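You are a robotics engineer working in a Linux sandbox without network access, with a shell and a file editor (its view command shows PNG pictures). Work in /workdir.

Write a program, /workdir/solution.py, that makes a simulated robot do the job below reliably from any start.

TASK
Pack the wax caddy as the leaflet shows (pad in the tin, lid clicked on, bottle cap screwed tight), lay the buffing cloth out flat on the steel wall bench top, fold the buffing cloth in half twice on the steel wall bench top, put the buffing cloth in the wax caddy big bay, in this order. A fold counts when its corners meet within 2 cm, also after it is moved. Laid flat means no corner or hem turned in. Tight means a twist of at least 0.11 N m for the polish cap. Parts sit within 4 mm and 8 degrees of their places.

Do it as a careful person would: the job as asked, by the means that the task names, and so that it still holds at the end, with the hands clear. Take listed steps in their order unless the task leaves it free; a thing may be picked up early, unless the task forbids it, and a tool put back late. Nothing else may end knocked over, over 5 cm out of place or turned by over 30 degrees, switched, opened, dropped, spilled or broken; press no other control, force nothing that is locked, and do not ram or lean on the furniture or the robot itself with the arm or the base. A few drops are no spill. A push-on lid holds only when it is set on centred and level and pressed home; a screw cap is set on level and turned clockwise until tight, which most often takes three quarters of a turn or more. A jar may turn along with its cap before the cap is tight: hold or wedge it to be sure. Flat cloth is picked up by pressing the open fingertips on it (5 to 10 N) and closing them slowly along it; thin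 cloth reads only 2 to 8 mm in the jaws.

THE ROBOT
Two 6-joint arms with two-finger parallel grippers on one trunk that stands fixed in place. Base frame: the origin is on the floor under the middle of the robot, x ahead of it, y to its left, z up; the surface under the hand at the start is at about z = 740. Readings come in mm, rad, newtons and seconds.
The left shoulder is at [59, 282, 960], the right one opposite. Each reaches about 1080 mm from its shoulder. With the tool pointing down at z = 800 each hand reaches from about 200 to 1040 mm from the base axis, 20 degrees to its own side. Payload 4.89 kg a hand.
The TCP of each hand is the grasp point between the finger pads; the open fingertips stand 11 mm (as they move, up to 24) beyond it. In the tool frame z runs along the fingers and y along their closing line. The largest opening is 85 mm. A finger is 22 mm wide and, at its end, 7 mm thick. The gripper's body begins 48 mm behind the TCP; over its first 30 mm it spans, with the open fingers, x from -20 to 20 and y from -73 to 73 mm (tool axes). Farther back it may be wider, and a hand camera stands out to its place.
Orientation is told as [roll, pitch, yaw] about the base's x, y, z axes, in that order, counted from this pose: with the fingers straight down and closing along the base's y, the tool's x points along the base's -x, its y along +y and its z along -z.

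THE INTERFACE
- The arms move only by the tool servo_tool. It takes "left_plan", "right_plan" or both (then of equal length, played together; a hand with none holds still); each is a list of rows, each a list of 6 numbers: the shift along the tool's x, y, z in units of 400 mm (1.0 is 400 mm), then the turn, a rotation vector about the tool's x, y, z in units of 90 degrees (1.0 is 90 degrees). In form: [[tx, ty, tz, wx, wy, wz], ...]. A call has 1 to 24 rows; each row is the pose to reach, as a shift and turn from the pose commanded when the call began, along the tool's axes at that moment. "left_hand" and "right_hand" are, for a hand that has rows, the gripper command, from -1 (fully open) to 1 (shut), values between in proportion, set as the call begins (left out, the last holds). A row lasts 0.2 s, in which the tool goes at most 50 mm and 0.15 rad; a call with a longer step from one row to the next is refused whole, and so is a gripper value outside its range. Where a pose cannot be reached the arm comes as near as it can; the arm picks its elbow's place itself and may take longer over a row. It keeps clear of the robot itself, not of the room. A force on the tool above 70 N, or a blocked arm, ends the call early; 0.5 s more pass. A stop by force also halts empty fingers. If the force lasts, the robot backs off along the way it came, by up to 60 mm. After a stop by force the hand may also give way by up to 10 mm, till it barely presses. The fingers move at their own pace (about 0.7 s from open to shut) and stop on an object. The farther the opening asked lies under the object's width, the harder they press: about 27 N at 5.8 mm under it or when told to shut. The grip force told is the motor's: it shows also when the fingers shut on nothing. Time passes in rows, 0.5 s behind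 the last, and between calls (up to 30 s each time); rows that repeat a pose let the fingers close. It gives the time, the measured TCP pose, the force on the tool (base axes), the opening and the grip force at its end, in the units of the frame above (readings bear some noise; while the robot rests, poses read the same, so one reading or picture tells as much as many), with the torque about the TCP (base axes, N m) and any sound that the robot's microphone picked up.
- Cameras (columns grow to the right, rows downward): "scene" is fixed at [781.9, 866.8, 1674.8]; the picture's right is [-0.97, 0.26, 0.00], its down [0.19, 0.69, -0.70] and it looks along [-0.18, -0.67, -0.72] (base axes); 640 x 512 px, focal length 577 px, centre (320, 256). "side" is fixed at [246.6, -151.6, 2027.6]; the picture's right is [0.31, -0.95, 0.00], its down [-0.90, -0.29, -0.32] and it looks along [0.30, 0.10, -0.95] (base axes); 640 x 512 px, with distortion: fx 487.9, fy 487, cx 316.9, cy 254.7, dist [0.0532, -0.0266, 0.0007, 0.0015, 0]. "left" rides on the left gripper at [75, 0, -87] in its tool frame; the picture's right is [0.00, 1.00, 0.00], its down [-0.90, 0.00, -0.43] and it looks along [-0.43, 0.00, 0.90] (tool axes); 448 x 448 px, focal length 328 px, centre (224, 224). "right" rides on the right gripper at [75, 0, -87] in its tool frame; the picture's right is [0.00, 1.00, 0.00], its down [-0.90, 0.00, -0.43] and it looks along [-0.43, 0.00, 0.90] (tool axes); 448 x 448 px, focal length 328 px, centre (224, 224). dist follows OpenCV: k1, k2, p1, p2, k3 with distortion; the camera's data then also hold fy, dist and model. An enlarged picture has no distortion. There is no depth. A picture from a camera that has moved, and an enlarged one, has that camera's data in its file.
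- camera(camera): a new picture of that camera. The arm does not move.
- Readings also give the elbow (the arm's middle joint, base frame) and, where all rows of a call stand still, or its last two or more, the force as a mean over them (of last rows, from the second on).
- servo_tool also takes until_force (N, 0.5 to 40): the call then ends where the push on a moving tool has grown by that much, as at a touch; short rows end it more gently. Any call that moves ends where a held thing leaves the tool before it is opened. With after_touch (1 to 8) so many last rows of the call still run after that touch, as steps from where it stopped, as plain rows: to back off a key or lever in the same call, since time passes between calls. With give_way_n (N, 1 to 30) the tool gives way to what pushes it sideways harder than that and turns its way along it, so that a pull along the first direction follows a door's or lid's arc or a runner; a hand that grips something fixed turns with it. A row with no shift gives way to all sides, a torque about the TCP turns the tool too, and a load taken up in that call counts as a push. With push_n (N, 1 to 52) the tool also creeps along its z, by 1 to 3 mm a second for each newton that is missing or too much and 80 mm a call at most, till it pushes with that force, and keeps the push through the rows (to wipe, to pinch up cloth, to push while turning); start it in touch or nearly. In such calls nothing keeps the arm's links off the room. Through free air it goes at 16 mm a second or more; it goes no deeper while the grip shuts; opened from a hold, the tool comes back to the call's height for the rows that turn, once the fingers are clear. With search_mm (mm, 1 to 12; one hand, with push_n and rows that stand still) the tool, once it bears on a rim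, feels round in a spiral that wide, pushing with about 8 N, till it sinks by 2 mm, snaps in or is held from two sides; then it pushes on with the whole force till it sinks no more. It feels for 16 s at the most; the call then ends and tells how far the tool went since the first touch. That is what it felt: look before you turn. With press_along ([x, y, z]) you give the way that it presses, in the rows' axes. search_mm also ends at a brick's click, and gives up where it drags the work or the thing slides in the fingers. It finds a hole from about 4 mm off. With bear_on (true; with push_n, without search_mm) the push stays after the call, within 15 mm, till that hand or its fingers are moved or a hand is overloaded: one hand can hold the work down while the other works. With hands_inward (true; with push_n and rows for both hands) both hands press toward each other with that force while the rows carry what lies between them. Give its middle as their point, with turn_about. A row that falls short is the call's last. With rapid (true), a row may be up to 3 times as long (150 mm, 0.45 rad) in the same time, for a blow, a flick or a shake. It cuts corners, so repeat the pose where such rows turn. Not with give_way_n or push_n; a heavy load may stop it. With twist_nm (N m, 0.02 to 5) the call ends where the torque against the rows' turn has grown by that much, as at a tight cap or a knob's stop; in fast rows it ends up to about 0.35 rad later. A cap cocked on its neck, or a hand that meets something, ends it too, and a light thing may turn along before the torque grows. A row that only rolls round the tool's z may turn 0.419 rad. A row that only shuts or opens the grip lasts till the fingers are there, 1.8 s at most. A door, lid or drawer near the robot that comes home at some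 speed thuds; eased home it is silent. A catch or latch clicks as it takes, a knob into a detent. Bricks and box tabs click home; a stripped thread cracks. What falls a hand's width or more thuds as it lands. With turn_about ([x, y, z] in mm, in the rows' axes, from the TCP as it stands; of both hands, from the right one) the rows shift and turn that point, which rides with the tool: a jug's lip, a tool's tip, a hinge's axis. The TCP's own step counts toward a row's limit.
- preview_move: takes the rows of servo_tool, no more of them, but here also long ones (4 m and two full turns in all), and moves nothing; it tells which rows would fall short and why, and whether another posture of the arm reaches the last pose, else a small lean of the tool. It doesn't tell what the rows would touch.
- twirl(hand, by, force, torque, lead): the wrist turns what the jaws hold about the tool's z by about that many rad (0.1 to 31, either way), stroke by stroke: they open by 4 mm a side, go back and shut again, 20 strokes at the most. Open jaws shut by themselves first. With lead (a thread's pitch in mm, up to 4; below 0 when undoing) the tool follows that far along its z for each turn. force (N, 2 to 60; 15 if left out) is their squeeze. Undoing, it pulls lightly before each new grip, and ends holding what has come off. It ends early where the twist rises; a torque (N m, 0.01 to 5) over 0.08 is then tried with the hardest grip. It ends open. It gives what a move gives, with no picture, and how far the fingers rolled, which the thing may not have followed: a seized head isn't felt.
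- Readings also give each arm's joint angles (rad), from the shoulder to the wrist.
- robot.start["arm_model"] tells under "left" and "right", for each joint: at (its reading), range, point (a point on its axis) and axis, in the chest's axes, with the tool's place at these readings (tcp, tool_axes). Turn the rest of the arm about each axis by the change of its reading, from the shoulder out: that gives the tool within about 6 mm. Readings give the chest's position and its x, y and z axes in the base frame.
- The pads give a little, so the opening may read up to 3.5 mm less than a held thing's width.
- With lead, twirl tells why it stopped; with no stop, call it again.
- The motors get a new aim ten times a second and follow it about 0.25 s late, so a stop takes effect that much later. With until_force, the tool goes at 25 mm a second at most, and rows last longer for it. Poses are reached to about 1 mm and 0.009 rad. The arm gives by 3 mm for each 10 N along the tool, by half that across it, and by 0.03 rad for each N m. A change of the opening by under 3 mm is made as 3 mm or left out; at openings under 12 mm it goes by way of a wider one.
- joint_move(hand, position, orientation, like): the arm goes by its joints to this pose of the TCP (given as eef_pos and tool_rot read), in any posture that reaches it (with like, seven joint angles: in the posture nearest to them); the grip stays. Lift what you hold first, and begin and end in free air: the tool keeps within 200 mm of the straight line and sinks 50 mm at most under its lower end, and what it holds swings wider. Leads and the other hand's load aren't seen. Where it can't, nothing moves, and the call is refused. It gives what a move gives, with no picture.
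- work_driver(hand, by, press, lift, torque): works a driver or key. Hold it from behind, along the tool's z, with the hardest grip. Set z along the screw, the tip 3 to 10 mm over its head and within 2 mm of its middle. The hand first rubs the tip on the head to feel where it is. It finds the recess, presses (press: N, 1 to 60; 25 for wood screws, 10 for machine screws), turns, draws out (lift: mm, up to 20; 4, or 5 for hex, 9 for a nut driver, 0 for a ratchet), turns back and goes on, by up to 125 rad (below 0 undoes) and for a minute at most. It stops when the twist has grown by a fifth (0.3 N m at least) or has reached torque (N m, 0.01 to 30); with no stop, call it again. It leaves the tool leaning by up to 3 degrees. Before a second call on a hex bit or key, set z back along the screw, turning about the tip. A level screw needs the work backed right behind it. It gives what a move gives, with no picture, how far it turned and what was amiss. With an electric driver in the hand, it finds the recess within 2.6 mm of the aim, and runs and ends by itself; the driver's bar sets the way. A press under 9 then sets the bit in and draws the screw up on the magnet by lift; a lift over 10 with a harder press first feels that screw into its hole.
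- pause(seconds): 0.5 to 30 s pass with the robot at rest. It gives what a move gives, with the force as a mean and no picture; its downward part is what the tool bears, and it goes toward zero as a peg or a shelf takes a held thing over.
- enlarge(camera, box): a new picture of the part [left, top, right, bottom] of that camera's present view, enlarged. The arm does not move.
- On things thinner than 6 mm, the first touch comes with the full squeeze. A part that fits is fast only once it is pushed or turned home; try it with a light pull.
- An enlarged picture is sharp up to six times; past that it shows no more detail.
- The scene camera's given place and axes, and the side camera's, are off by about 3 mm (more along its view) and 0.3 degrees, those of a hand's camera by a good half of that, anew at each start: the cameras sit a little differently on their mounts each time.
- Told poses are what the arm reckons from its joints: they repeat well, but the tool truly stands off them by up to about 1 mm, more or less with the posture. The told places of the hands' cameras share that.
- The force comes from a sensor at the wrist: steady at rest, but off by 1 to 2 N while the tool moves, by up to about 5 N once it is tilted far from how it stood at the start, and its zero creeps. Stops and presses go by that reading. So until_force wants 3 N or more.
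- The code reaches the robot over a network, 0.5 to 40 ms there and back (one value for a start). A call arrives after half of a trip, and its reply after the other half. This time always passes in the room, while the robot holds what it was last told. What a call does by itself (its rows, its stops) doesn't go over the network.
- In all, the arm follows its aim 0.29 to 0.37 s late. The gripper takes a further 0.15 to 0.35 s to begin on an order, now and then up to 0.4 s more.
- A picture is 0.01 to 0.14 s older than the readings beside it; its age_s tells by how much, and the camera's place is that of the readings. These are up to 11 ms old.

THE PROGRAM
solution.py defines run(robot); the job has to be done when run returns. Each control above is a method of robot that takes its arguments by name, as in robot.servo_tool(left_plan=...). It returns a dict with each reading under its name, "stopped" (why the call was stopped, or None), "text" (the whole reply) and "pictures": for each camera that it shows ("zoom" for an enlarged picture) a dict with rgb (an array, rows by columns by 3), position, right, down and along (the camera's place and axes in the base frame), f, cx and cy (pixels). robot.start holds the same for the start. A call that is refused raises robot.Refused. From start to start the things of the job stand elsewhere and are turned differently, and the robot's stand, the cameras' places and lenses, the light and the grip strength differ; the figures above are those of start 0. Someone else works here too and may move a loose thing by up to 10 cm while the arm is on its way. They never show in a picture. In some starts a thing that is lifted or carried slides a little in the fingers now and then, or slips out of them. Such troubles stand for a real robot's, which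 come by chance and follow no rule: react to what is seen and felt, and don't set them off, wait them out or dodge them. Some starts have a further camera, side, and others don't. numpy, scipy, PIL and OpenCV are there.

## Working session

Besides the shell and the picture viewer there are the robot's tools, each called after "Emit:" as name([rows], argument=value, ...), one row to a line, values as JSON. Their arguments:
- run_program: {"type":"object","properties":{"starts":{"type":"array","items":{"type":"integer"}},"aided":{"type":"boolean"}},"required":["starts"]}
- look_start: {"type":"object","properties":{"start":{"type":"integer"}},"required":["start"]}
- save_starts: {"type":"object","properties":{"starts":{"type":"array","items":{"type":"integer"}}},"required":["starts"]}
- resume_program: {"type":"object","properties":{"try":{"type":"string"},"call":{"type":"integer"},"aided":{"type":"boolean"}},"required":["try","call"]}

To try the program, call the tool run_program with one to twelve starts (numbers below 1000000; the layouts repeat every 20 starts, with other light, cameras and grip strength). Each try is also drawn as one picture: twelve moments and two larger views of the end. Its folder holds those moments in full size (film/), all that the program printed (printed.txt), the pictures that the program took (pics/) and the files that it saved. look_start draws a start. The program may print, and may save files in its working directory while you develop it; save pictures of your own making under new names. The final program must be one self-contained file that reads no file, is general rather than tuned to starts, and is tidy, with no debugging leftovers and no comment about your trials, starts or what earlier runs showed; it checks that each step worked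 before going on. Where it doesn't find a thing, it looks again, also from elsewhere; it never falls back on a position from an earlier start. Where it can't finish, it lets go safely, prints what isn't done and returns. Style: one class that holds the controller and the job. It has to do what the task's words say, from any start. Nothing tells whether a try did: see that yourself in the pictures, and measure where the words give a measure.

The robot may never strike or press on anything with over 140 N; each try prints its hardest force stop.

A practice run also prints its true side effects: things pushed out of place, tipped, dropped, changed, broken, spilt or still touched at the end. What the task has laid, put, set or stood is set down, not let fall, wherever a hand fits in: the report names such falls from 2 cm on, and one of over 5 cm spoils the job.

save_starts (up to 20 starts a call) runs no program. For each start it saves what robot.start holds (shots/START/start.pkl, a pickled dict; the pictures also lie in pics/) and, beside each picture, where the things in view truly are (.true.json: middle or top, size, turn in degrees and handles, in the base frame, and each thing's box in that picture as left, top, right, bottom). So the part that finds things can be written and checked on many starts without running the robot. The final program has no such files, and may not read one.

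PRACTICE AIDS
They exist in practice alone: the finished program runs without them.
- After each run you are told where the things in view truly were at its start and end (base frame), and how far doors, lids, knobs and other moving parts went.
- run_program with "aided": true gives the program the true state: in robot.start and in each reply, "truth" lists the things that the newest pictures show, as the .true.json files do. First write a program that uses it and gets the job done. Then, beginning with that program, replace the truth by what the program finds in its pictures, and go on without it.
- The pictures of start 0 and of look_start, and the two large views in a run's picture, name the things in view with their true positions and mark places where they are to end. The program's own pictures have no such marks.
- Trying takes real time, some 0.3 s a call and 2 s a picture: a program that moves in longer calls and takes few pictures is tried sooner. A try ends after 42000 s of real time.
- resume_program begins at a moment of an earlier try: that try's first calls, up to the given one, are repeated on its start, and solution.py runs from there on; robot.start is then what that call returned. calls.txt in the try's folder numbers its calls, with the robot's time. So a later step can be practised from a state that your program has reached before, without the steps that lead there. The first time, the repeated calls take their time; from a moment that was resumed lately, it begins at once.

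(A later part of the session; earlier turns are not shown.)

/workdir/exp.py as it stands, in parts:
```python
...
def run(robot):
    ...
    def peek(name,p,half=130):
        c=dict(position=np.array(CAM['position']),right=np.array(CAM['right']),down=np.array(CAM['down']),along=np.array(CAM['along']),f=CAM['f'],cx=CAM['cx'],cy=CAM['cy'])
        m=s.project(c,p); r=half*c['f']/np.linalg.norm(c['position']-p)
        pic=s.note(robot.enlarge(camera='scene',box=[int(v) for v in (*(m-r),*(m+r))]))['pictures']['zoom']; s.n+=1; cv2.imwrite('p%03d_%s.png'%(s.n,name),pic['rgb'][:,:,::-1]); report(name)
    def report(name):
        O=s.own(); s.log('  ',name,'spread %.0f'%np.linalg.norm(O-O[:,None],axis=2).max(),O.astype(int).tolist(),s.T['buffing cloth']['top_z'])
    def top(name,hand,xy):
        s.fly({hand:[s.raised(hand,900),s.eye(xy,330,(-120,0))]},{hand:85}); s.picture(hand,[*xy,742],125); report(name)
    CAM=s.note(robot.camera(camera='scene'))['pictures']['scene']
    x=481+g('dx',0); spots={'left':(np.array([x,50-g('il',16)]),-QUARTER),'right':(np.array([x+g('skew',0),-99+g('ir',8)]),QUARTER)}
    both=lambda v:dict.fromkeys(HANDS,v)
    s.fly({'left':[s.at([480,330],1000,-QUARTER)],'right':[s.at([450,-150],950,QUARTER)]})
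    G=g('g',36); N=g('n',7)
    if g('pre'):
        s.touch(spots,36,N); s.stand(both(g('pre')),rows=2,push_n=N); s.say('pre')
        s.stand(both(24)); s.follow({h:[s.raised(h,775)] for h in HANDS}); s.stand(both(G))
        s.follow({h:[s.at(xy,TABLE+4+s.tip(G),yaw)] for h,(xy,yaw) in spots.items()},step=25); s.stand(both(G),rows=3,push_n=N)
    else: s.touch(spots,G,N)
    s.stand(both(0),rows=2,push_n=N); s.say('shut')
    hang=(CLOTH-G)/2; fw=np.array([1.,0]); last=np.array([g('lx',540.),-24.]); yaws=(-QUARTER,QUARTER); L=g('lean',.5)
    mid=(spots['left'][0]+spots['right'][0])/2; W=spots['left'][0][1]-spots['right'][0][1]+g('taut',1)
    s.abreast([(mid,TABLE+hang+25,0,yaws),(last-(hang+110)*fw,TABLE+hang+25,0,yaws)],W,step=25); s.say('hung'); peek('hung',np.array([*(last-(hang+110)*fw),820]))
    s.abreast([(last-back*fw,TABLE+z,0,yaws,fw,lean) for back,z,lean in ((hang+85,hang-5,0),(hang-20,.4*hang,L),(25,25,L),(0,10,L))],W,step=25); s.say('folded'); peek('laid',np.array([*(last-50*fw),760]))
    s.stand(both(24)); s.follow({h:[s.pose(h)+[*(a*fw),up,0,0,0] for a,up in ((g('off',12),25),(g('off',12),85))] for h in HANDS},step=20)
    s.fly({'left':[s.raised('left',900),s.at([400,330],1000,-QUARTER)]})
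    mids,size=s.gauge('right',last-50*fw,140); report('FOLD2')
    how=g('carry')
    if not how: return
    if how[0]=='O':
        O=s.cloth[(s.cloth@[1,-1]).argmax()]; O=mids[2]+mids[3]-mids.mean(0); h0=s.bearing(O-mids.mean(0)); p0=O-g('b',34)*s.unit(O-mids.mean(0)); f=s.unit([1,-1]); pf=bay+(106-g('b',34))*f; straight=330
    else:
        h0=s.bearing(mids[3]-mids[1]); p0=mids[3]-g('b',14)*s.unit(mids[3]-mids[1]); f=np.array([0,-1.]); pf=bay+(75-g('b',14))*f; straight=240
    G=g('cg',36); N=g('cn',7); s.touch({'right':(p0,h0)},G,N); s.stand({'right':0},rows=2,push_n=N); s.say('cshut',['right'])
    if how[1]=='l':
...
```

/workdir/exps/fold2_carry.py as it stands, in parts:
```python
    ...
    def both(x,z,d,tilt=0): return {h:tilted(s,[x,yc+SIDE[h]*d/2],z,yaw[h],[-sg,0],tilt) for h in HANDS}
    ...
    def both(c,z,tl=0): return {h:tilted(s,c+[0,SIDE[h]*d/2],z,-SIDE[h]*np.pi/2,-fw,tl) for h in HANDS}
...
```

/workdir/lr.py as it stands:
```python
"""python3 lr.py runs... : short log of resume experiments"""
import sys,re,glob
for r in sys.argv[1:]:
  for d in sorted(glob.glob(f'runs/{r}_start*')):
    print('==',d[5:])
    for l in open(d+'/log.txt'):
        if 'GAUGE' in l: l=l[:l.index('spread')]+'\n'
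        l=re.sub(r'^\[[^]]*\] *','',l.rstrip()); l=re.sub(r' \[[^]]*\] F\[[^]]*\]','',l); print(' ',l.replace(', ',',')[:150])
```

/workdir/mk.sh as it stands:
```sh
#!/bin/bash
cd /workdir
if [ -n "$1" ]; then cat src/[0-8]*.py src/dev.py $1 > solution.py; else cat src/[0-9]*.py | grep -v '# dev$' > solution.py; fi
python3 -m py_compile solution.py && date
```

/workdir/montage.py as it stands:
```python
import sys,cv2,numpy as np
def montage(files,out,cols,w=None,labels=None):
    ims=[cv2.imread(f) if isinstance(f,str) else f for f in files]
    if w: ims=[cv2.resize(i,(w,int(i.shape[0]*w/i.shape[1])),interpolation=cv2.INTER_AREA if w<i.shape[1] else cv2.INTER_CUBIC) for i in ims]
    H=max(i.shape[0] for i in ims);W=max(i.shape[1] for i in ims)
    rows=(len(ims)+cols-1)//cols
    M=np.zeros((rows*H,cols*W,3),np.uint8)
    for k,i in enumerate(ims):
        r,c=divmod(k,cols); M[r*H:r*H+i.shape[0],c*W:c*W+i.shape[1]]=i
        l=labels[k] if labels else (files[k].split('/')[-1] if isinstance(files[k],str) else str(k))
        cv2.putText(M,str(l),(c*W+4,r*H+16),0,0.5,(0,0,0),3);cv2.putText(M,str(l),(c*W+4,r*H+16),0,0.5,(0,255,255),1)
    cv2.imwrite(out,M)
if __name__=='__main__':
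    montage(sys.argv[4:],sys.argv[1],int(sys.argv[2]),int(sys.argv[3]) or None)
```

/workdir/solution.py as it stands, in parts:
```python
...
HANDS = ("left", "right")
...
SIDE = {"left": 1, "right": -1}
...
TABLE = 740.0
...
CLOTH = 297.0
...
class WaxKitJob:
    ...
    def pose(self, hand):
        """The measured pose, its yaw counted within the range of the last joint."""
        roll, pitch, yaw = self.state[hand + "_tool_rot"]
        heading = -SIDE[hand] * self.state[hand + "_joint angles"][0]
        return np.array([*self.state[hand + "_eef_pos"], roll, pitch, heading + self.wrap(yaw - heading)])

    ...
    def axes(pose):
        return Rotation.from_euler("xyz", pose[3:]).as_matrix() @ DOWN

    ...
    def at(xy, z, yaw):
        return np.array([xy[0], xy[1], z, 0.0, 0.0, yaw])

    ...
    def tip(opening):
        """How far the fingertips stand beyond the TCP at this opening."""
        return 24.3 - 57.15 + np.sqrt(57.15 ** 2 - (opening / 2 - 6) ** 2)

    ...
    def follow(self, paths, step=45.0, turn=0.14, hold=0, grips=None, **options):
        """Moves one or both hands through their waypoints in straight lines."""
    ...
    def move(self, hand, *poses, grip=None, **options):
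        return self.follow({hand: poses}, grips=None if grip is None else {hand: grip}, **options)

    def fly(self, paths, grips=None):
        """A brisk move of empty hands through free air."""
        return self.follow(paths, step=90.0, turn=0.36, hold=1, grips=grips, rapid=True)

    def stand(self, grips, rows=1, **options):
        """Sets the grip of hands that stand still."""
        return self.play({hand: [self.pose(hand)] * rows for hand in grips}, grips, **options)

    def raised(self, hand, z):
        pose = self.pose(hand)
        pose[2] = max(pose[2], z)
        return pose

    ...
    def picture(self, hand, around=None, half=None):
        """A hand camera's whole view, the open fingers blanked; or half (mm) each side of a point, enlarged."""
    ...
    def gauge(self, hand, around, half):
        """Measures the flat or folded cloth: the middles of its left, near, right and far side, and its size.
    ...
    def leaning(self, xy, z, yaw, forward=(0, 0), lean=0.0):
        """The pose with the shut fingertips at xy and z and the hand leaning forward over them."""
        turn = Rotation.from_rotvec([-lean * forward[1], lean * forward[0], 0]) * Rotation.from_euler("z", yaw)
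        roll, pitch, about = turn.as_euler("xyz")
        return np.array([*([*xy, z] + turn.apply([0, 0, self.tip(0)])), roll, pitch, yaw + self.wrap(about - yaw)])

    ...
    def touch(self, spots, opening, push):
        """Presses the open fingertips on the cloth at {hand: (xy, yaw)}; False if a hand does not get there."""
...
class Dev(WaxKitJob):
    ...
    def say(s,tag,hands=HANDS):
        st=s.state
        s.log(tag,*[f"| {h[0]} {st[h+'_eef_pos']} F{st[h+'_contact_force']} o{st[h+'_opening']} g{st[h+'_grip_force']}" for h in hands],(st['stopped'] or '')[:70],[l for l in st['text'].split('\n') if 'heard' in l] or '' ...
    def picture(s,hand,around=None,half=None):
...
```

```bash
cd /workdir; python3 lr.py 021; python3 montage.py m1.png 4 420 runs/021_start9/p0*.png
```

```text
== 021_start9
  VAR g=72,n=8,carry='Ol',press=6
  shut | l o4.5 g12.3 | r o3.5 g5.6
  hung | l o4.5 g11.7 | r o3.5 g4.8
  hung spread 32 [[317,60,758],[345,54,760],[337,39,744],[317,54,757]] 903.0
  folded | l o4.5 g11.8 | r o3.5 g5.3
  laid spread 27 [[419,57,742],[428,53,741],[407,36,741],[421,52,741]] 771.0
  GAUGE p3 size [161.4 155. ]
  FOLD2 spread 28 [[418,56,742],[427,52,741],[405,35,741],[419,51,741]] 764.0
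  cshut | r o2.9 g40.2
  rim | r o2.6 g36.9
  rim spread 31 [[493,-248,741],[502,-251,741],[474,-264,741],[494,-254,741]] 814.0
  in bay | r o2.6 g37.7
  bay spread 28 [[586,-362,746],[594,-362,745],[570,-376,745],[589,-365,745]] 775.0
  END spread 28 [[584,-362,746],[592,-363,745],[569,-379,745],[587,-365,745]] 765.0
```

View /workdir/m1.png

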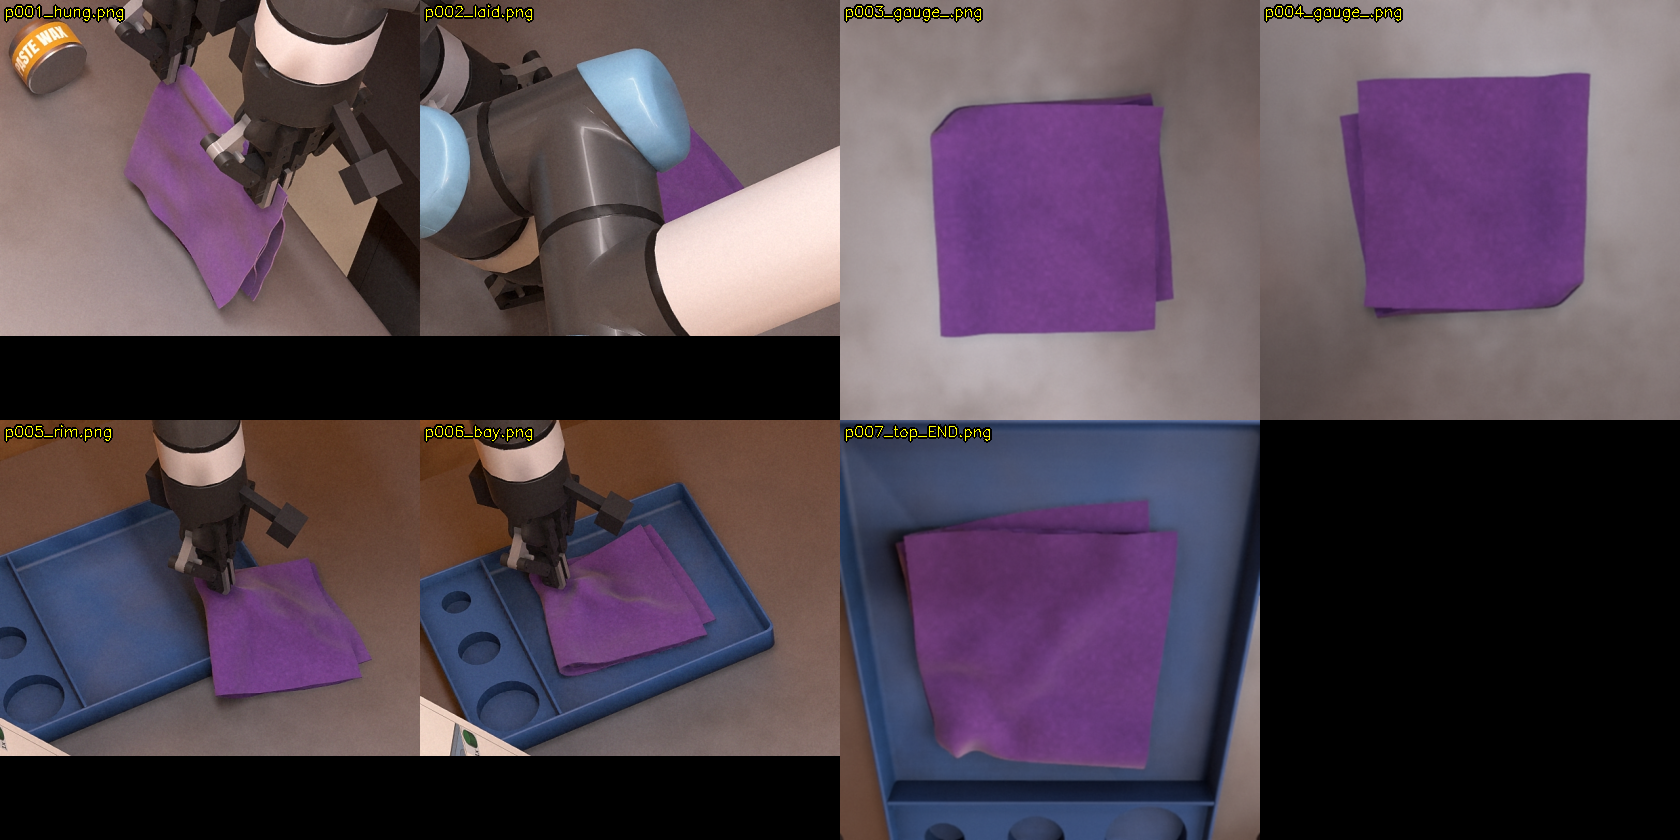

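```bash
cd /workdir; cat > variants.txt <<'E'
g=72,n=8,pre=12
g=36,n=20
g=36,n=8
E
```

```text
(no output)
```

Emit:
resume_program(try="014_start9", call=112, aided=true)

```text
start 9: the program ran to its end; ended at 213 s after 26 calls; force stops 0; side effects: wx pad on the floor; wx lid on the floor; picture: runs/022_start9/film.png
truly, at the start (base frame, mm): paste wax tin middle [349.0, 9.0, 759.0], turned -133.0 degrees; polish bottle middle [599.0, 415.0, 784.0], turned -73.0 degrees; detail brush middle [533.0, 104.0, 778.0], turned 96.0 degrees; applicator pad middle [615.0, 2.0, 748.0], turned 41.0 degrees; wax tin lid middle [465.0, -93.0, 752.0], turned 160.0 degrees; polish cap middle [410.0, 306.0, 748.0], turned 168.0 degrees; buffing cloth middle [750.0, 256.0, 756.0], its own corners [[792.0, 294.0, 741.0], [835.0, 230.0, 764.0], [659.0, 217.0, 742.0], [714.0, 344.0, 741.0]], 30% lying open; steel wall bench top top [630.0, -95.0, 740.0], turned -90.0 degrees; wax caddy big bay top [641.0, -430.0, 744.0], turned -90.0 degrees; wax caddy middle [680.0, -430.0, 755.0], turned -90.0 degrees; leaflet middle [883.0, -51.0, 873.0], turned -100.0 degrees
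truly, at the end (base frame, mm): paste wax tin middle [339.0, -217.0, 767.0], turned -179.0 degrees; polish bottle middle [419.0, 671.0, 759.0], turned 2.0 degrees; detail brush middle [507.0, 520.0, 753.0], turned 76.0 degrees; applicator pad middle [327.0, -774.0, 8.0], turned 29.0 degrees; wax tin lid middle [311.0, -839.0, 12.0], turned 164.0 degrees; polish cap middle [591.0, 729.0, 749.0], turned -84.0 degrees; buffing cloth middle [499.0, -16.0, 744.0], its own corners [[421.0, 46.0, 744.0], [442.0, 60.0, 741.0], [420.0, 50.0, 741.0], [421.0, 43.0, 743.0]], 26% lying open; steel wall bench top top [630.0, -95.0, 740.0], turned -90.0 degrees; wax caddy big bay top [641.0, -430.0, 744.0], turned -90.0 degrees; wing nut middle [560.0, 720.0, 750.0], turned -90.0 degrees; air cleaner lid middle [640.0, 750.0, 746.0], turned -90.0 degrees; leaflet middle [883.0, -51.0, 873.0], turned -100.0 degrees
```

Emit:
resume_program(try="014_start9", call=112, aided=true)

```text
start 9: the program ran to its end; ended at 208 s after 20 calls; force stops 0; side effects: wx pad on the floor; wx lid on the floor; picture: runs/023_start9/film.png
truly, at the start (base frame, mm): paste wax tin middle [349.0, 9.0, 759.0], turned -133.0 degrees; polish bottle middle [599.0, 415.0, 784.0], turned -73.0 degrees; detail brush middle [533.0, 104.0, 778.0], turned 96.0 degrees; applicator pad middle [615.0, 2.0, 748.0], turned 41.0 degrees; wax tin lid middle [465.0, -93.0, 752.0], turned 160.0 degrees; polish cap middle [410.0, 306.0, 748.0], turned 168.0 degrees; buffing cloth middle [750.0, 256.0, 756.0], its own corners [[792.0, 294.0, 741.0], [835.0, 230.0, 764.0], [659.0, 217.0, 742.0], [714.0, 344.0, 741.0]], 30% lying open; steel wall bench top top [630.0, -95.0, 740.0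], turned -90.0 degrees; wax caddy big bay top [641.0, -430.0, 744.0], turned -90.0 degrees; wax caddy middle [680.0, -430.0, 755.0], turned -90.0 degrees; leaflet middle [883.0, -51.0, 873.0], turned -100.0 degrees
truly, at the end (base frame, mm): paste wax tin middle [339.0, -217.0, 767.0], turned -179.0 degrees; polish bottle middle [419.0, 671.0, 759.0], turned 2.0 degrees; detail brush middle [507.0, 520.0, 753.0], turned 76.0 degrees; applicator pad middle [327.0, -774.0, 8.0], turned 29.0 degrees; wax tin lid middle [311.0, -839.0, 12.0], turned 164.0 degrees; polish cap middle [591.0, 729.0, 749.0], turned -84.0 degrees; buffing cloth middle [466.0, -34.0, 748.0], its own corners [[403.0, 53.0, 741.0], [414.0, 52.0, 741.0], [453.0, -39.0, 741.0], [360.0, -33.0, 741.0]], 31% lying open; steel wall bench top top [630.0, -95.0, 740.0], turned -90.0 degrees; wax caddy big bay top [641.0, -430.0, 744.0], turned -90.0 degrees; wing nut middle [560.0, 720.0, 750.0], turned -90.0 degrees; air cleaner lid middle [640.0, 750.0, 746.0], turned -90.0 degrees; leaflet middle [883.0, -51.0, 873.0], turned -100.0 degrees
```

```bash
cd /workdir; python3 lr.py 022 023; python3 montage.py m1.png 4 420 runs/022_start9/p00[13]*.png runs/023_start9/p00[13]*.png
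```

```text
== 022_start9
  VAR g=72,n=8,pre=12
  pre | l o10.2 g0.4 | r o10.9 g0.1
  shut | l o4.5 g26.3 | r o4.8 g30.0
  hung | l o4.5 g25.7 | r o2.9 g42.8
  hung spread 37 [[318,47,757],[346,58,775],[340,52,756],[320,40,755]] 906.0
  folded | l o3.8 g42.8 | r o2.9 g42.5
  laid spread 28 [[421,46,744],[442,60,741],[420,50,741],[421,42,743]] 779.0
  GAUGE p3 size [153.5 162.9]
  FOLD2 spread 27 [[421,46,744],[442,60,741],[420,50,741],[421,43,743]] 767.0
== 023_start9
  VAR g=36,n=20
  shut | l o2.6 g17.0 | r o4.5 g7.6
  hung | l o2.6 g16.3 | r o3.8 g7.1
  hung spread 113 [[293,55,753],[318,53,757],[361,-35,742],[265,-36,741]] 901.0
  folded | l o2.6 g16.6 | r o3.8 g7.6
  laid spread 105 [[406,54,741],[415,52,741],[453,-40,741],[362,-32,741]] 774.0
  GAUGE p3 size [193.2 182.5]
  FOLD2 spread 105 [[403,53,741],[414,52,741],[453,-39,741],[360,-33,741]] 772.0
```

View /workdir/m1.png

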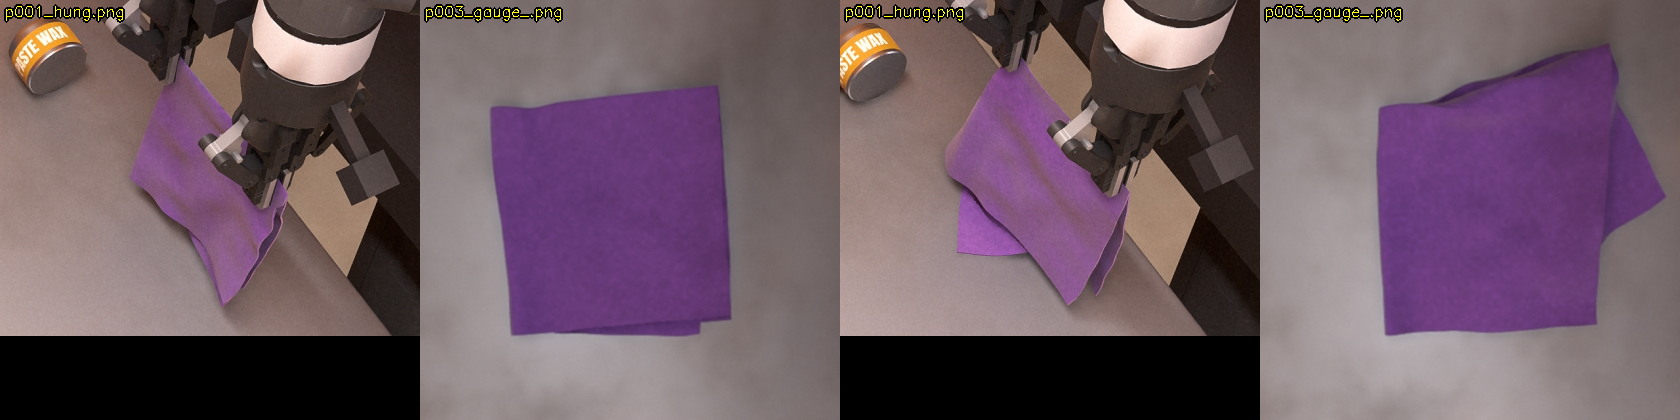

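```bash
cd /workdir
python3 - <<'E'
s=open('exp.py').read()
a=s.index("    G=g('g',36); N=g('n',7)\n"); b=s.index("    s.fly({'left':[s.raised('left',900),s.at([400,330]")
new='''    N=g('n',7); M=g('m'); lxy,lyaw=spots['left']; rxy,ryaw=spots['right']; up=g('up',25); G=g('g',50)
    def jaw(name): s.picture('left',s.pose('left')[:3]+[0,14,-20],48); s.say(name); report(name)
    def rise(hands,dz): s.follow({h:[s.pose(h)+[0,0,dz,0,0,0]] for h in hands},step=12)
    if M in 'DF':
        s.touch(spots,36,N); s.stand(both(0),rows=2,push_n=N); rise(HANDS,up); jaw('lifted'); s.stand({'left':G}); jaw('opened')
        if M=='D': s.move('left',s.at(lxy,TABLE+g('h',10)+s.tip(0),lyaw),step=12); s.stand({'left':0}); depth=up-g('h',10)+2
        else: s.move('left',s.at(lxy,TABLE+6+s.tip(G),lyaw),step=12); s.stand({'left':G},rows=3,push_n=N); jaw('pressed'); s.stand({'left':0},rows=2,push_n=N); depth=up+10
    else:
        s.fly({'left':[s.at(lxy+[0,30],860,lyaw)]},{'left':G}); s.touch({'right':spots['right']},36,N); s.stand({'right':0},rows=2,push_n=N); rise(['right'],up)
        s.move('left',s.at(lxy,800,lyaw),s.at(lxy,TABLE+6+s.tip(G),lyaw),step=25); s.stand({'left':G},rows=3,push_n=N); jaw('pressed'); s.stand({'left':G/2},rows=2,push_n=N); jaw('half'); s.stand({'left':0},rows=2,push_n=N); depth=(G-36)/2
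    jaw('shut')
    hang=(CLOTH-36)/2; fw=np.array([1.,0]); last=np.array([g('lx',555.),-24.]); L=g('lean',.6); W=lxy[1]-rxy[1]+g('taut',1); mid=(lxy+rxy)/2
    def both_at(xy,z,lean=0):
        P={h:s.leaning(xy+[0,SIDE[h]*W/2],z,spots[h][1],fw,lean) for h in HANDS}; P['left'][:3]+=depth*s.axes(P['left'])[:,2]; return P
    def go(way): W_=[both_at(*w) for w in way]; s.follow({h:[p[h] for p in W_] for h in HANDS},step=25)
    go([(mid,TABLE+hang+25),(last-(hang+110)*fw,TABLE+hang+25)]); jaw('hung'); peek('hung',np.array([*(last-(hang+110)*fw),820]),110)
    go([(last-back*fw,TABLE+z,lean) for back,z,lean in ((hang+85,hang-5,0),(hang-20,.4*hang+depth/2,L),(25,25+depth*np.cos(L),L),(0,10+depth*np.cos(L),L))]); jaw('laid')
    s.stand(both(24)); s.follow({h:[s.pose(h)+[*(a*fw),up,0,0,0] for a,up in ((g('off',25),20),(g('off',25)+10,85))] for h in HANDS},step=20)
'''
s=s[:a]+new+s[b:]
s=s.replace("mids,size=s.gauge('right',last-50*fw,140); report('FOLD2')","top('FOLD2','right',last-55*fw)\n    if g('carry'): mids,size=s.gauge('right',last-50*fw,140)")
open('exp.py','w').write(s)
E
cat > variants.txt <<'E'
m='D',g=50,up=28,h=10
m='E',g=72,up=20
E
./mk.sh exp.py; python3 -c "import ast;ast.parse(open('solution.py').read())"
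```

```text
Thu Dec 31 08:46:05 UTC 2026
```

Emit:
resume_program(try="014_start9", call=112, aided=true)

```text
start 9: the program ran to its end; ended at 207 s after 23 calls; force stops 0; side effects: wx pad on the floor; wx lid on the floor; picture: runs/024_start9/film.png
truly, at the start (base frame, mm): paste wax tin middle [349.0, 9.0, 759.0], turned -133.0 degrees; polish bottle middle [599.0, 415.0, 784.0], turned -73.0 degrees; detail brush middle [533.0, 104.0, 778.0], turned 96.0 degrees; applicator pad middle [615.0, 2.0, 748.0], turned 41.0 degrees; wax tin lid middle [465.0, -93.0, 752.0], turned 160.0 degrees; polish cap middle [410.0, 306.0, 748.0], turned 168.0 degrees; buffing cloth middle [750.0, 256.0, 756.0], its own corners [[792.0, 294.0, 741.0], [835.0, 230.0, 764.0], [659.0, 217.0, 742.0], [714.0, 344.0, 741.0]], 30% lying open; steel wall bench top top [630.0, -95.0, 740.0], turned -90.0 degrees; wax caddy big bay top [641.0, -430.0, 744.0], turned -90.0 degrees; wax caddy middle [680.0, -430.0, 755.0], turned -90.0 degrees; leaflet middle [883.0, -51.0, 873.0], turned -100.0 degrees
truly, at the end (base frame, mm): paste wax tin middle [339.0, -217.0, 767.0], turned -179.0 degrees; polish bottle middle [419.0, 671.0, 759.0], turned 2.0 degrees; detail brush middle [507.0, 520.0, 753.0], turned 76.0 degrees; applicator pad middle [327.0, -774.0, 8.0], turned 29.0 degrees; wax tin lid middle [311.0, -839.0, 12.0], turned 164.0 degrees; polish cap middle [591.0, 729.0, 749.0], turned -84.0 degrees; buffing cloth middle [497.0, -15.0, 744.0], its own corners [[424.0, 59.0, 744.0], [436.0, 53.0, 741.0], [422.0, 51.0, 741.0], [421.0, 50.0, 742.0]], 27% lying open; steel wall bench top top [630.0, -95.0, 740.0], turned -90.0 degrees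; wax caddy big bay top [641.0, -430.0, 744.0], turned -90.0 degrees; leaflet middle [883.0, -51.0, 873.0], turned -100.0 degrees
```

Emit:
resume_program(try="014_start9", call=112, aided=true)

```text
start 9: the program ran to its end; ended at 211 s after 25 calls; force stops 0; side effects: wx pad on the floor; wx lid on the floor; picture: runs/025_start9/film.png
truly, at the start (base frame, mm): paste wax tin middle [349.0, 9.0, 759.0], turned -133.0 degrees; polish bottle middle [599.0, 415.0, 784.0], turned -73.0 degrees; detail brush middle [533.0, 104.0, 778.0], turned 96.0 degrees; applicator pad middle [615.0, 2.0, 748.0], turned 41.0 degrees; wax tin lid middle [465.0, -93.0, 752.0], turned 160.0 degrees; polish cap middle [410.0, 306.0, 748.0], turned 168.0 degrees; buffing cloth middle [750.0, 256.0, 756.0], its own corners [[792.0, 294.0, 741.0], [835.0, 230.0, 764.0], [659.0, 217.0, 742.0], [714.0, 344.0, 741.0]], 30% lying open; steel wall bench top top [630.0, -95.0, 740.0], turned -90.0 degrees; wax caddy big bay top [641.0, -430.0, 744.0], turned -90.0 degrees; wax caddy middle [680.0, -430.0, 755.0], turned -90.0 degrees; leaflet middle [883.0, -51.0, 873.0], turned -100.0 degrees
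truly, at the end (base frame, mm): paste wax tin middle [339.0, -217.0, 767.0], turned -179.0 degrees; polish bottle middle [419.0, 671.0, 759.0], turned 2.0 degrees; detail brush middle [507.0, 520.0, 753.0], turned 76.0 degrees; applicator pad middle [327.0, -774.0, 8.0], turned 29.0 degrees; wax tin lid middle [311.0, -839.0, 12.0], turned 164.0 degrees; polish cap middle [591.0, 729.0, 749.0], turned -84.0 degrees; buffing cloth middle [500.0, -26.0, 747.0], its own corners [[423.0, 48.0, 742.0], [469.0, 17.0, 741.0], [423.0, 23.0, 741.0], [426.0, 42.0, 741.0]], 27% lying open; steel wall bench top top [630.0, -95.0, 740.0], turned -90.0 degrees; wax caddy big bay top [641.0, -430.0, 744.0], turned -90.0 degrees; leaflet middle [883.0, -51.0, 873.0], turned -100.0 degrees
```

```bash
cd /workdir; python3 lr.py 024 025; python3 montage.py m1.png 7 280 runs/024_start9/p0*.png runs/025_start9/p0*.png
```

```text
== 024_start9
  VAR m='D',g=50,up=28,h=10
  lifted | l o3.5 g12.0 | r o3.8 g10.0
  lifted spread 257 [[352,55,742],[604,55,745],[609,55,742],[356,51,741]] 784.0
  opened | l o49.9 g0.0 | r o3.8 g9.7
  opened spread 256 [[353,54,742],[604,54,745],[609,54,742],[357,51,741]] 782.0
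  shut | l o3.8 g43.4 | r o3.8 g9.1
  shut spread 236 [[364,60,742],[596,57,745],[600,58,742],[366,56,741]] 782.0
  hung | l o3.8 g42.7 | r o3.8 g9.6
  hung spread 27 [[305,53,756],[332,49,759],[323,47,751],[307,43,752]] 910.0
  hung spread 27 [[312,53,756],[338,50,760],[333,47,752],[314,43,751]] 910.0
  laid | l o3.8 g42.9 | r o3.5 g8.4
  laid spread 15 [[424,59,743],[436,53,741],[422,51,741],[421,50,742]] 777.0
  FOLD2 spread 15 [[424,59,744],[436,53,741],[422,51,741],[421,50,742]] 767.0
== 025_start9
  VAR m='E',g=72,up=20
  pressed | l o73.0 g2.3 | r o2.6 g42.5
  pressed spread 298 [[334,28,742],[627,26,745],[632,24,742],[340,26,741]] 777.0
  half | l o36.5 g1.1 | r o2.6 g42.3
  half spread 255 [[359,47,742],[610,40,745],[614,39,742],[365,44,741]] 779.0
  shut | l o4.8 g4.7 | r o2.6 g42.8
  shut spread 230 [[368,56,742],[593,55,745],[598,55,742],[373,53,741]] 780.0
  hung | l o3.5 g42.8 | r o2.6 g42.8
  hung spread 41 [[302,36,756],[342,39,764],[336,15,746],[311,27,755]] 912.0
  hung spread 42 [[308,35,757],[345,40,765],[344,15,748],[317,26,755]] 912.0
  laid | l o3.5 g42.9 | r o2.6 g42.3
  laid spread 55 [[426,50,742],[470,17,741],[424,23,741],[428,43,741]] 781.0
  FOLD2 spread 55 [[423,48,742],[469,17,741],[423,23,741],[426,42,741]] 767.0
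```

View /workdir/m1.png

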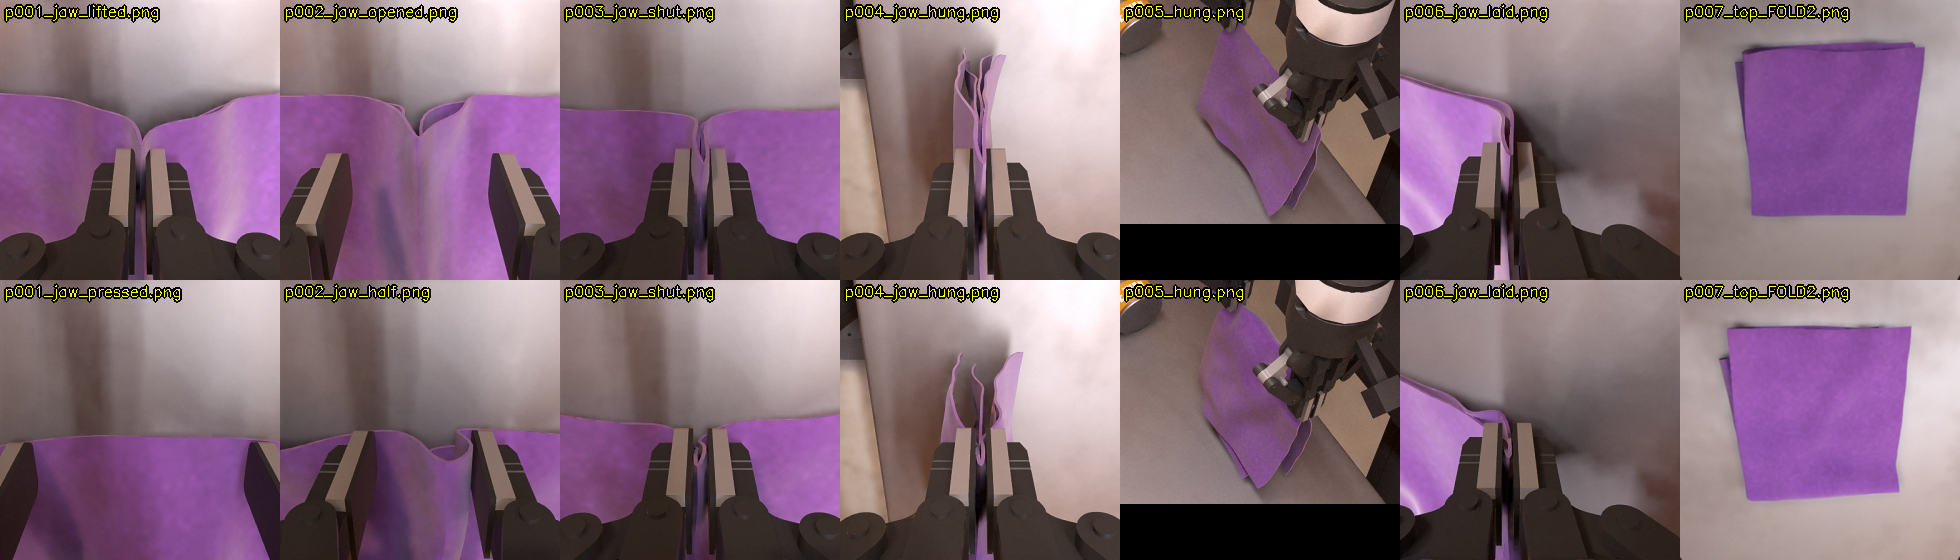

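```bash
cd /workdir; cp exp.py exps/fold2_regrip.py
cat src/40_pack.py
```

```text
    # ------------------------------------------------------------ handling parts

    def obstacles(self, skip=None):
        """Upright cylinders (x, y, radius, top) round what stands on the bench."""
        found = [[*xy, PARTS[name].width / 2, TABLE + PARTS[name].height]
                 for name, xy in self.loose.items() if name != skip]
        found += [[*self.caddy[part.well], part.width / 2, part.seat + part.height]
                  for part in map(PARTS.get, self.packed)]
        found += [[*xy, 8, TABLE + 35] for xy in self.cloth[::8] if skip != "cloth"]
        found += [[*(self.caddy["bay"] + (x, y)), 8, 770]
                  for x in range(-105, 186, 29) for y in range(-105, 106, 21) if abs(x) > 104 or abs(y) > 104]
        back = self.turned(self.unit(self.leaflet[1] - self.leaflet[0]), -QUARTER)
        found += [[*(foot + back * depth), 8, TABLE + 20 + depth * 2.75]
                  for foot in np.linspace(*self.leaflet, 30) for depth in range(0, 100, 12)]
        return np.array(found)

    def gaps(self, pose, opening, obstacles, load=None):
        """The level and the upright gaps between the parts of an upright hand and the obstacles."""
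        hand = [[0, 0, 42, 48], [-80, 0, 28, 62], [42, 0, 22, 62], [0, 0, 65, 150]]
        for side in (-1, 1):
            hand += [[0, side * (opening / 2 + 2), 11, -24], [0, side * (opening / 2 + 13), 14, 12],
                     [0, side * (40 + opening / 6), 20, 35]]
        if load:
            hand.append([0, 0, PARTS[load].width / 2, -self.grip_height(load, 0)])
        hand = np.array(hand, float)
        apart = np.linalg.norm(pose[:2] + self.turned(hand[:, None, :2], pose[5]) - obstacles[:, :2], axis=2)
        return apart - hand[:, 2:3] - obstacles[:, 2], pose[2] + hand[:, 3:] - obstacles[:, 3]

    def free_pose(self, hand, pose_at, opening, skip, wish):
        """Of the poses that pose_at gives for each yaw, one that is clear, in reach and near the wished yaw."""
        obstacles = self.obstacles(skip)

        def merit(pose):
            return (min(25, np.maximum(*self.gaps(pose, opening, obstacles)).min()) - 3 * abs(pose[5] - wish)
                    - max(0, self.stretch(hand, pose) - REACH - 30)
                    - 100 * max(0, abs(pose[5] - self.heading(hand, pose)) - 2.6))
        return max((pose_at(yaw) for yaw in np.radians(np.arange(-135, 136, 15))), key=merit)

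    def holds(self, hand, name):
        return abs(self.opening(hand) - PARTS[name].width + 2) < 4.5

    def grip_height(self, name, foot):
        return foot + PARTS[name].bite + self.tip(PARTS[name].width)

    def pick(self, hand, name):
        """Takes a part from where it was last seen; False if it is not there or not held."""
        part = PARTS[name]
        top, opening = TABLE + part.height, part.width + 16
        wish = -QUARTER if hand == "right" else self.heading(hand, self.loose[name])
        view = self.free_pose(hand, lambda yaw: self.overhead(self.loose[name], top, yaw), opening, name, wish)
        self.travel(hand, view, opening)
        xy = self.centre(hand, name, self.loose[name], top)
        if xy is None:
            return False
        self.loose[name] = xy
        height = self.grip_height(name, TABLE)
        grasp = self.free_pose(hand, lambda yaw: self.at(xy, height, yaw), opening, name, view[5])
        self.move(hand, self.at(xy, view[2], grasp[5]), self.at(xy, top + 15 + self.tip(opening), grasp[5]), hold=1)
        z = top - CIRCLES[name][2]
        if self.fit_circle(self.picture(hand, [*xy, z], 52), name, xy, z) is None:
            return False
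        self.move(hand, grasp, step=5, until_force=5)
        if self.pose(hand)[2] > grasp[2] + 5:
            return False
        self.stand({hand: 0})
        self.say("gripped " + name + self.in_hand(hand, name), [hand])  # dev
        if self.holds(hand, name):
            self.move(hand, self.raised(hand, grasp[2] + 14), step=10)
        else:
            self.stand({hand: opening})
        return self.holds(hand, name)

    def carry(self, hand, name, goal):
        """Brings the held part to the goal, no higher than what is in the way asks; False if it is lost."""
        corners = [self.pose(hand), *self.detour(hand, goal, 0)]
        path = np.array([row for start, end in zip(corners, corners[1:])
                         for row in [start, *self.between({hand: start}, {hand: end}, 30, 0.3)[hand][:-1]]] + [goal])
        obstacles = self.obstacles(name)
        needed = []
        for pose in path:
            level, upright = self.gaps(self.at(pose, 0, pose[5]), PARTS[name].width, obstacles, name)
            needed.append(np.max(18 - upright[level < 18], initial=self.grip_height(name, TABLE + 14)))
        needed[-1] = max(needed[-1], goal[2])
        rows = np.arange(len(path))
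        path[:, 2] = (np.array(needed) - 20 * np.maximum(0, np.abs(rows - rows[:, None]) - 1)).max(1)
        reply = self.move(hand, *path, goal, step=40, turn=0.32, hold=1, rapid=True)
        self.say("carried %s top %d" % (name, path[:, 2].max()), [hand])  # dev
        self.loose[name] = self.pose(hand)[:2]
        return self.holds(hand, name) and not reply["stopped"]

    def lower(self, hand, pose):
        """Sinks gently toward the pose till the held part bears; tells how far above the pose that is."""
        self.move(hand, pose - [0, 0, 3, 0, 0, 0], step=2.5, until_force=4)
        self.say("lowered gap %.1f" % (self.pose(hand)[2] - pose[2]), [hand])  # dev
        return self.pose(hand)[2] - pose[2]

    def let_go(self, hand, name, margin=6):
        """Takes the load off the held part, opens a little and rises."""
        load = self.force(hand)[2]
        if load > 6:
            self.move(hand, self.pose(hand) + [0, 0, 0.3 * (load - 3), 0, 0, 0])
        self.stand({hand: PARTS[name].width + margin})
        self.move(hand, self.pose(hand) + [0, 0, PARTS[name].height - PARTS[name].bite + 12, 0, 0, 0], step=15)

    def free_spot(self, name):
        """A clear place on the bench that both hands reach."""
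        obstacles = self.obstacles(name)

        def merit(xy):
            gap = (np.linalg.norm(obstacles[:, :2] - xy, axis=1) - obstacles[:, 2]).min()
            return (min(gap, 115) - 0.05 * np.linalg.norm(xy - self.loose[name]) - max(0, 340 - xy[0])
                    - sum(max(0, self.stretch(hand, xy) - REACH + 110) for hand in HANDS))
        return max(self.caddy["bay"] + self.grid((-270, 215), (60, 520), 15).reshape(-1, 2), key=merit)

    def set_down(self, hand, name):
        """Stands the held part on a clear place of the bench."""
        spot = self.free_spot(name)
        rest = self.free_pose(hand, lambda yaw: self.at(spot, self.grip_height(name, TABLE), yaw),
                              PARTS[name].width + 10, name, self.pose(hand)[5])
        if self.carry(hand, name, rest + [0, 0, 16, 0, 0, 0]):
            self.lower(hand, rest)
            self.let_go(hand, name, 10)
        elif self.holds(hand, name):
            raise Unfinished(f"the hand was stopped while it carried the {name}")
        else:
            self.look_again(hand, name)

    def uncover(self, xy):
        """Draws the cloth a little away from a point."""
        middle = self.cloth.mean(0)
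        away = self.unit(middle - xy)
        yaw = self.wrap(self.bearing(away), np.pi)
        self.park("right")
        if self.pinch({"left": (middle + 15 * away, yaw)}, 40):
            self.move("left", self.raised("left", 785), self.at(middle + 80 * away, 785, yaw), step=15)
            self.stand({"left": 45})
        self.move("left", self.raised("left", 880))

    def fetch(self, name):
        """Ends with the part in the right hand; the left one brings it nearer if need be."""
        pulls = 0
        for _ in range(10):
            if name not in self.loose:
                self.survey([name])
            xy = self.loose.get(name, self.cloth.mean(0) - 100)
            covered = np.linalg.norm(self.cloth - xy, axis=1).min() < PARTS[name].width / 2 + 2
            if pulls < 2 and (covered or name not in self.loose):
                self.log("uncover", name, xy)  # dev
                self.uncover(xy)
                self.loose.pop(name, None)
                pulls += 1
            if name not in self.loose:
                continue
            hand = "right" if self.stretch("right", xy) < REACH else "left"
            self.park(OTHER[hand])
            if not self.pick(hand, name):
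                self.look_again(hand, name)
            elif hand == "left":
                self.set_down(hand, name)
            else:
                return
        raise Unfinished(f"the {name} could not be found or picked up")

    # ------------------------------------------------------------------- packing

    def sag(self, name):
        """How far the held part has slid down in the fingers, felt on the floor of the bay."""
        floor = self.at(self.caddy["bay"], self.grip_height(name, 744), self.pose("right")[5])
        self.move("right", self.pose("right") + [0, 0, 25, 0, 0, 0], step=15)
        return self.lower("right", floor) if self.carry("right", name, floor + [0, 0, 18, 0, 0, 0]) else 0.0

    def insert(self, name):
        """Puts the part that the right hand holds into its seat and keeps hold of it."""
        part, sag = PARTS[name], None
        below = {"pad": "tin", "lid": "filled tin", "cap": "bottle"}.get(name, part.well)
        for _ in range(2):
            if not self.carry("right", name, self.overhead(self.caddy[part.well], part.mouth, -QUARTER)):
                return False
            xy = self.centre("right", below, self.caddy[part.well], part.mouth)
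            if xy is None:
                return False
            self.shift_caddy(xy - self.caddy[part.well])
            seat = self.at(xy, self.grip_height(name, part.seat) + (sag or 0), part.yaw)
            view = self.pose("right")
            self.move("right", self.at(view, view[2], part.yaw), self.at(xy, view[2], part.yaw),
                      seat + [0, 0, part.mouth - part.seat + 14, 0, 0, 0], step=30, turn=0.3, hold=1, rapid=True)
            gap = self.lower("right", seat)
            on_rim = part.mouth - part.seat - 3.5
            if not self.holds("right", name) or gap < max(on_rim, 3) or name == "pad" and gap < 9:
                return self.holds("right", name)
            if sag is None and on_rim < 8:
                sag = max(0.0, self.sag(name))
                continue
            self.play({"right": [self.pose("right")] * 2}, push_n=10, search_mm=4)
            self.say("searched gap %.1f" % (self.pose("right")[2] - seat[2]), ["right"])  # dev
            return self.holds("right", name) and self.pose("right")[2] - seat[2] < max(on_rim, 3)
        return False

    def sits(self, name):
        """Tells whether the part is seen in its place."""
        part = PARTS[name]
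        top = part.seat + part.height
        self.fly({"right": [self.raised("right", 880), self.at(self.caddy[part.well] - (0, 65), 880, self.pose("right")[5]),
                            self.overhead(self.caddy[part.well], top, -QUARTER)]})
        xy = self.centre("right", name, self.caddy[part.well], top)
        return xy is not None and np.linalg.norm(xy - self.caddy[part.well]) < 7

    def pack(self, name):
        for _ in range(4):
            self.fetch(name)
            if not self.insert(name):
                if self.holds("right", name):
                    self.move("right", self.pose("right") + [0, 0, 25, 0, 0, 0], step=15)
                    self.set_down("right", name)
                    self.survey([name])
                else:
                    self.look_again("right", name)
                continue
            if name == "cap":
                self.screw(self.pose("right")[5] - self.heading("right", self.pose("right")) + 2.6, 7)
            self.let_go("right", name)
            if self.sits(name):
                self.packed.append(name)
                del self.loose[name]
                return
            self.look_again("right", name)
        raise Unfinished(f"the {name} would not go into its place")

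    def touch_top(self, name, top, yaw):
        """Rests the shut fingertips of the right hand on the top of a packed part."""
        xy, view = self.caddy[PARTS[name].well], self.pose("right")
        self.fly({"right": [self.at(view, max(view[2], top + 45), yaw), self.at(xy, top + 45, yaw)]}, {"right": 0})
        self.move("right", self.at(xy, top + 33, yaw))
        self.move("right", self.at(xy, top + 20, yaw), step=2.5, until_force=4)

    def press_lid(self):
        """Presses the lid till it clicks; a lid that takes the hardest push and lies low is home too."""
        self.touch_top("lid", 800, PARTS["lid"].yaw)
        for push in (30, 48):
            clicked = "heard: snap" in self.stand({"right": 0}, rows=6, push_n=push)["text"]
            self.say("pressed lid", ["right"])  # dev
            if clicked:
                break
        low = self.pose("right")[2] < 824
        self.move("right", self.raised("right", 860), step=10)
        if not (clicked or low):
            raise Unfinished("the lid did not click on")

    def screw(self, by, push):
        """Turns the pressing right hand clockwise, easing off what pushes it sideways; gives the twist."""
        ease = np.clip(0.15 * self.force("right")[:2], -1.5, 1.5)
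        self.move("right", self.pose("right") + [*ease, 0, 0, 0, -by], push_n=push)
        self.log("screwed %.2f" % self.pose("right")[5], self.state["right_wrist_torque"][2], self.force("right"))  # dev
        return self.state["right_wrist_torque"][2]

    def tighten_cap(self):
        """Turns the started cap with the fingertips, whose push keeps the bottle from turning along."""
        for _ in range(3):
            self.touch_top("cap", 841, self.heading("right", self.caddy["middle well"]) + 2.7)
            self.stand({"right": 0}, rows=3, push_n=48)
            twists = [0.0]
            while len(twists) < 14 and sum(twists[-2:]) < 0.36:
                twists.append(self.screw(0.41, 48))
            self.move("right", self.raised("right", 890), step=10)
            if sum(twists[-2:]) >= 0.36:
                return
        raise Unfinished("the cap did not come tight")

    def pack_caddy(self):
        self.survey(PARTS)
        if not self.calibrate():
            self.survey([])
            self.calibrate()
        for name in PARTS:
            self.pack(name)
            if name == "lid":
                self.press_lid()
            if name == "cap":
                self.tighten_cap()
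```

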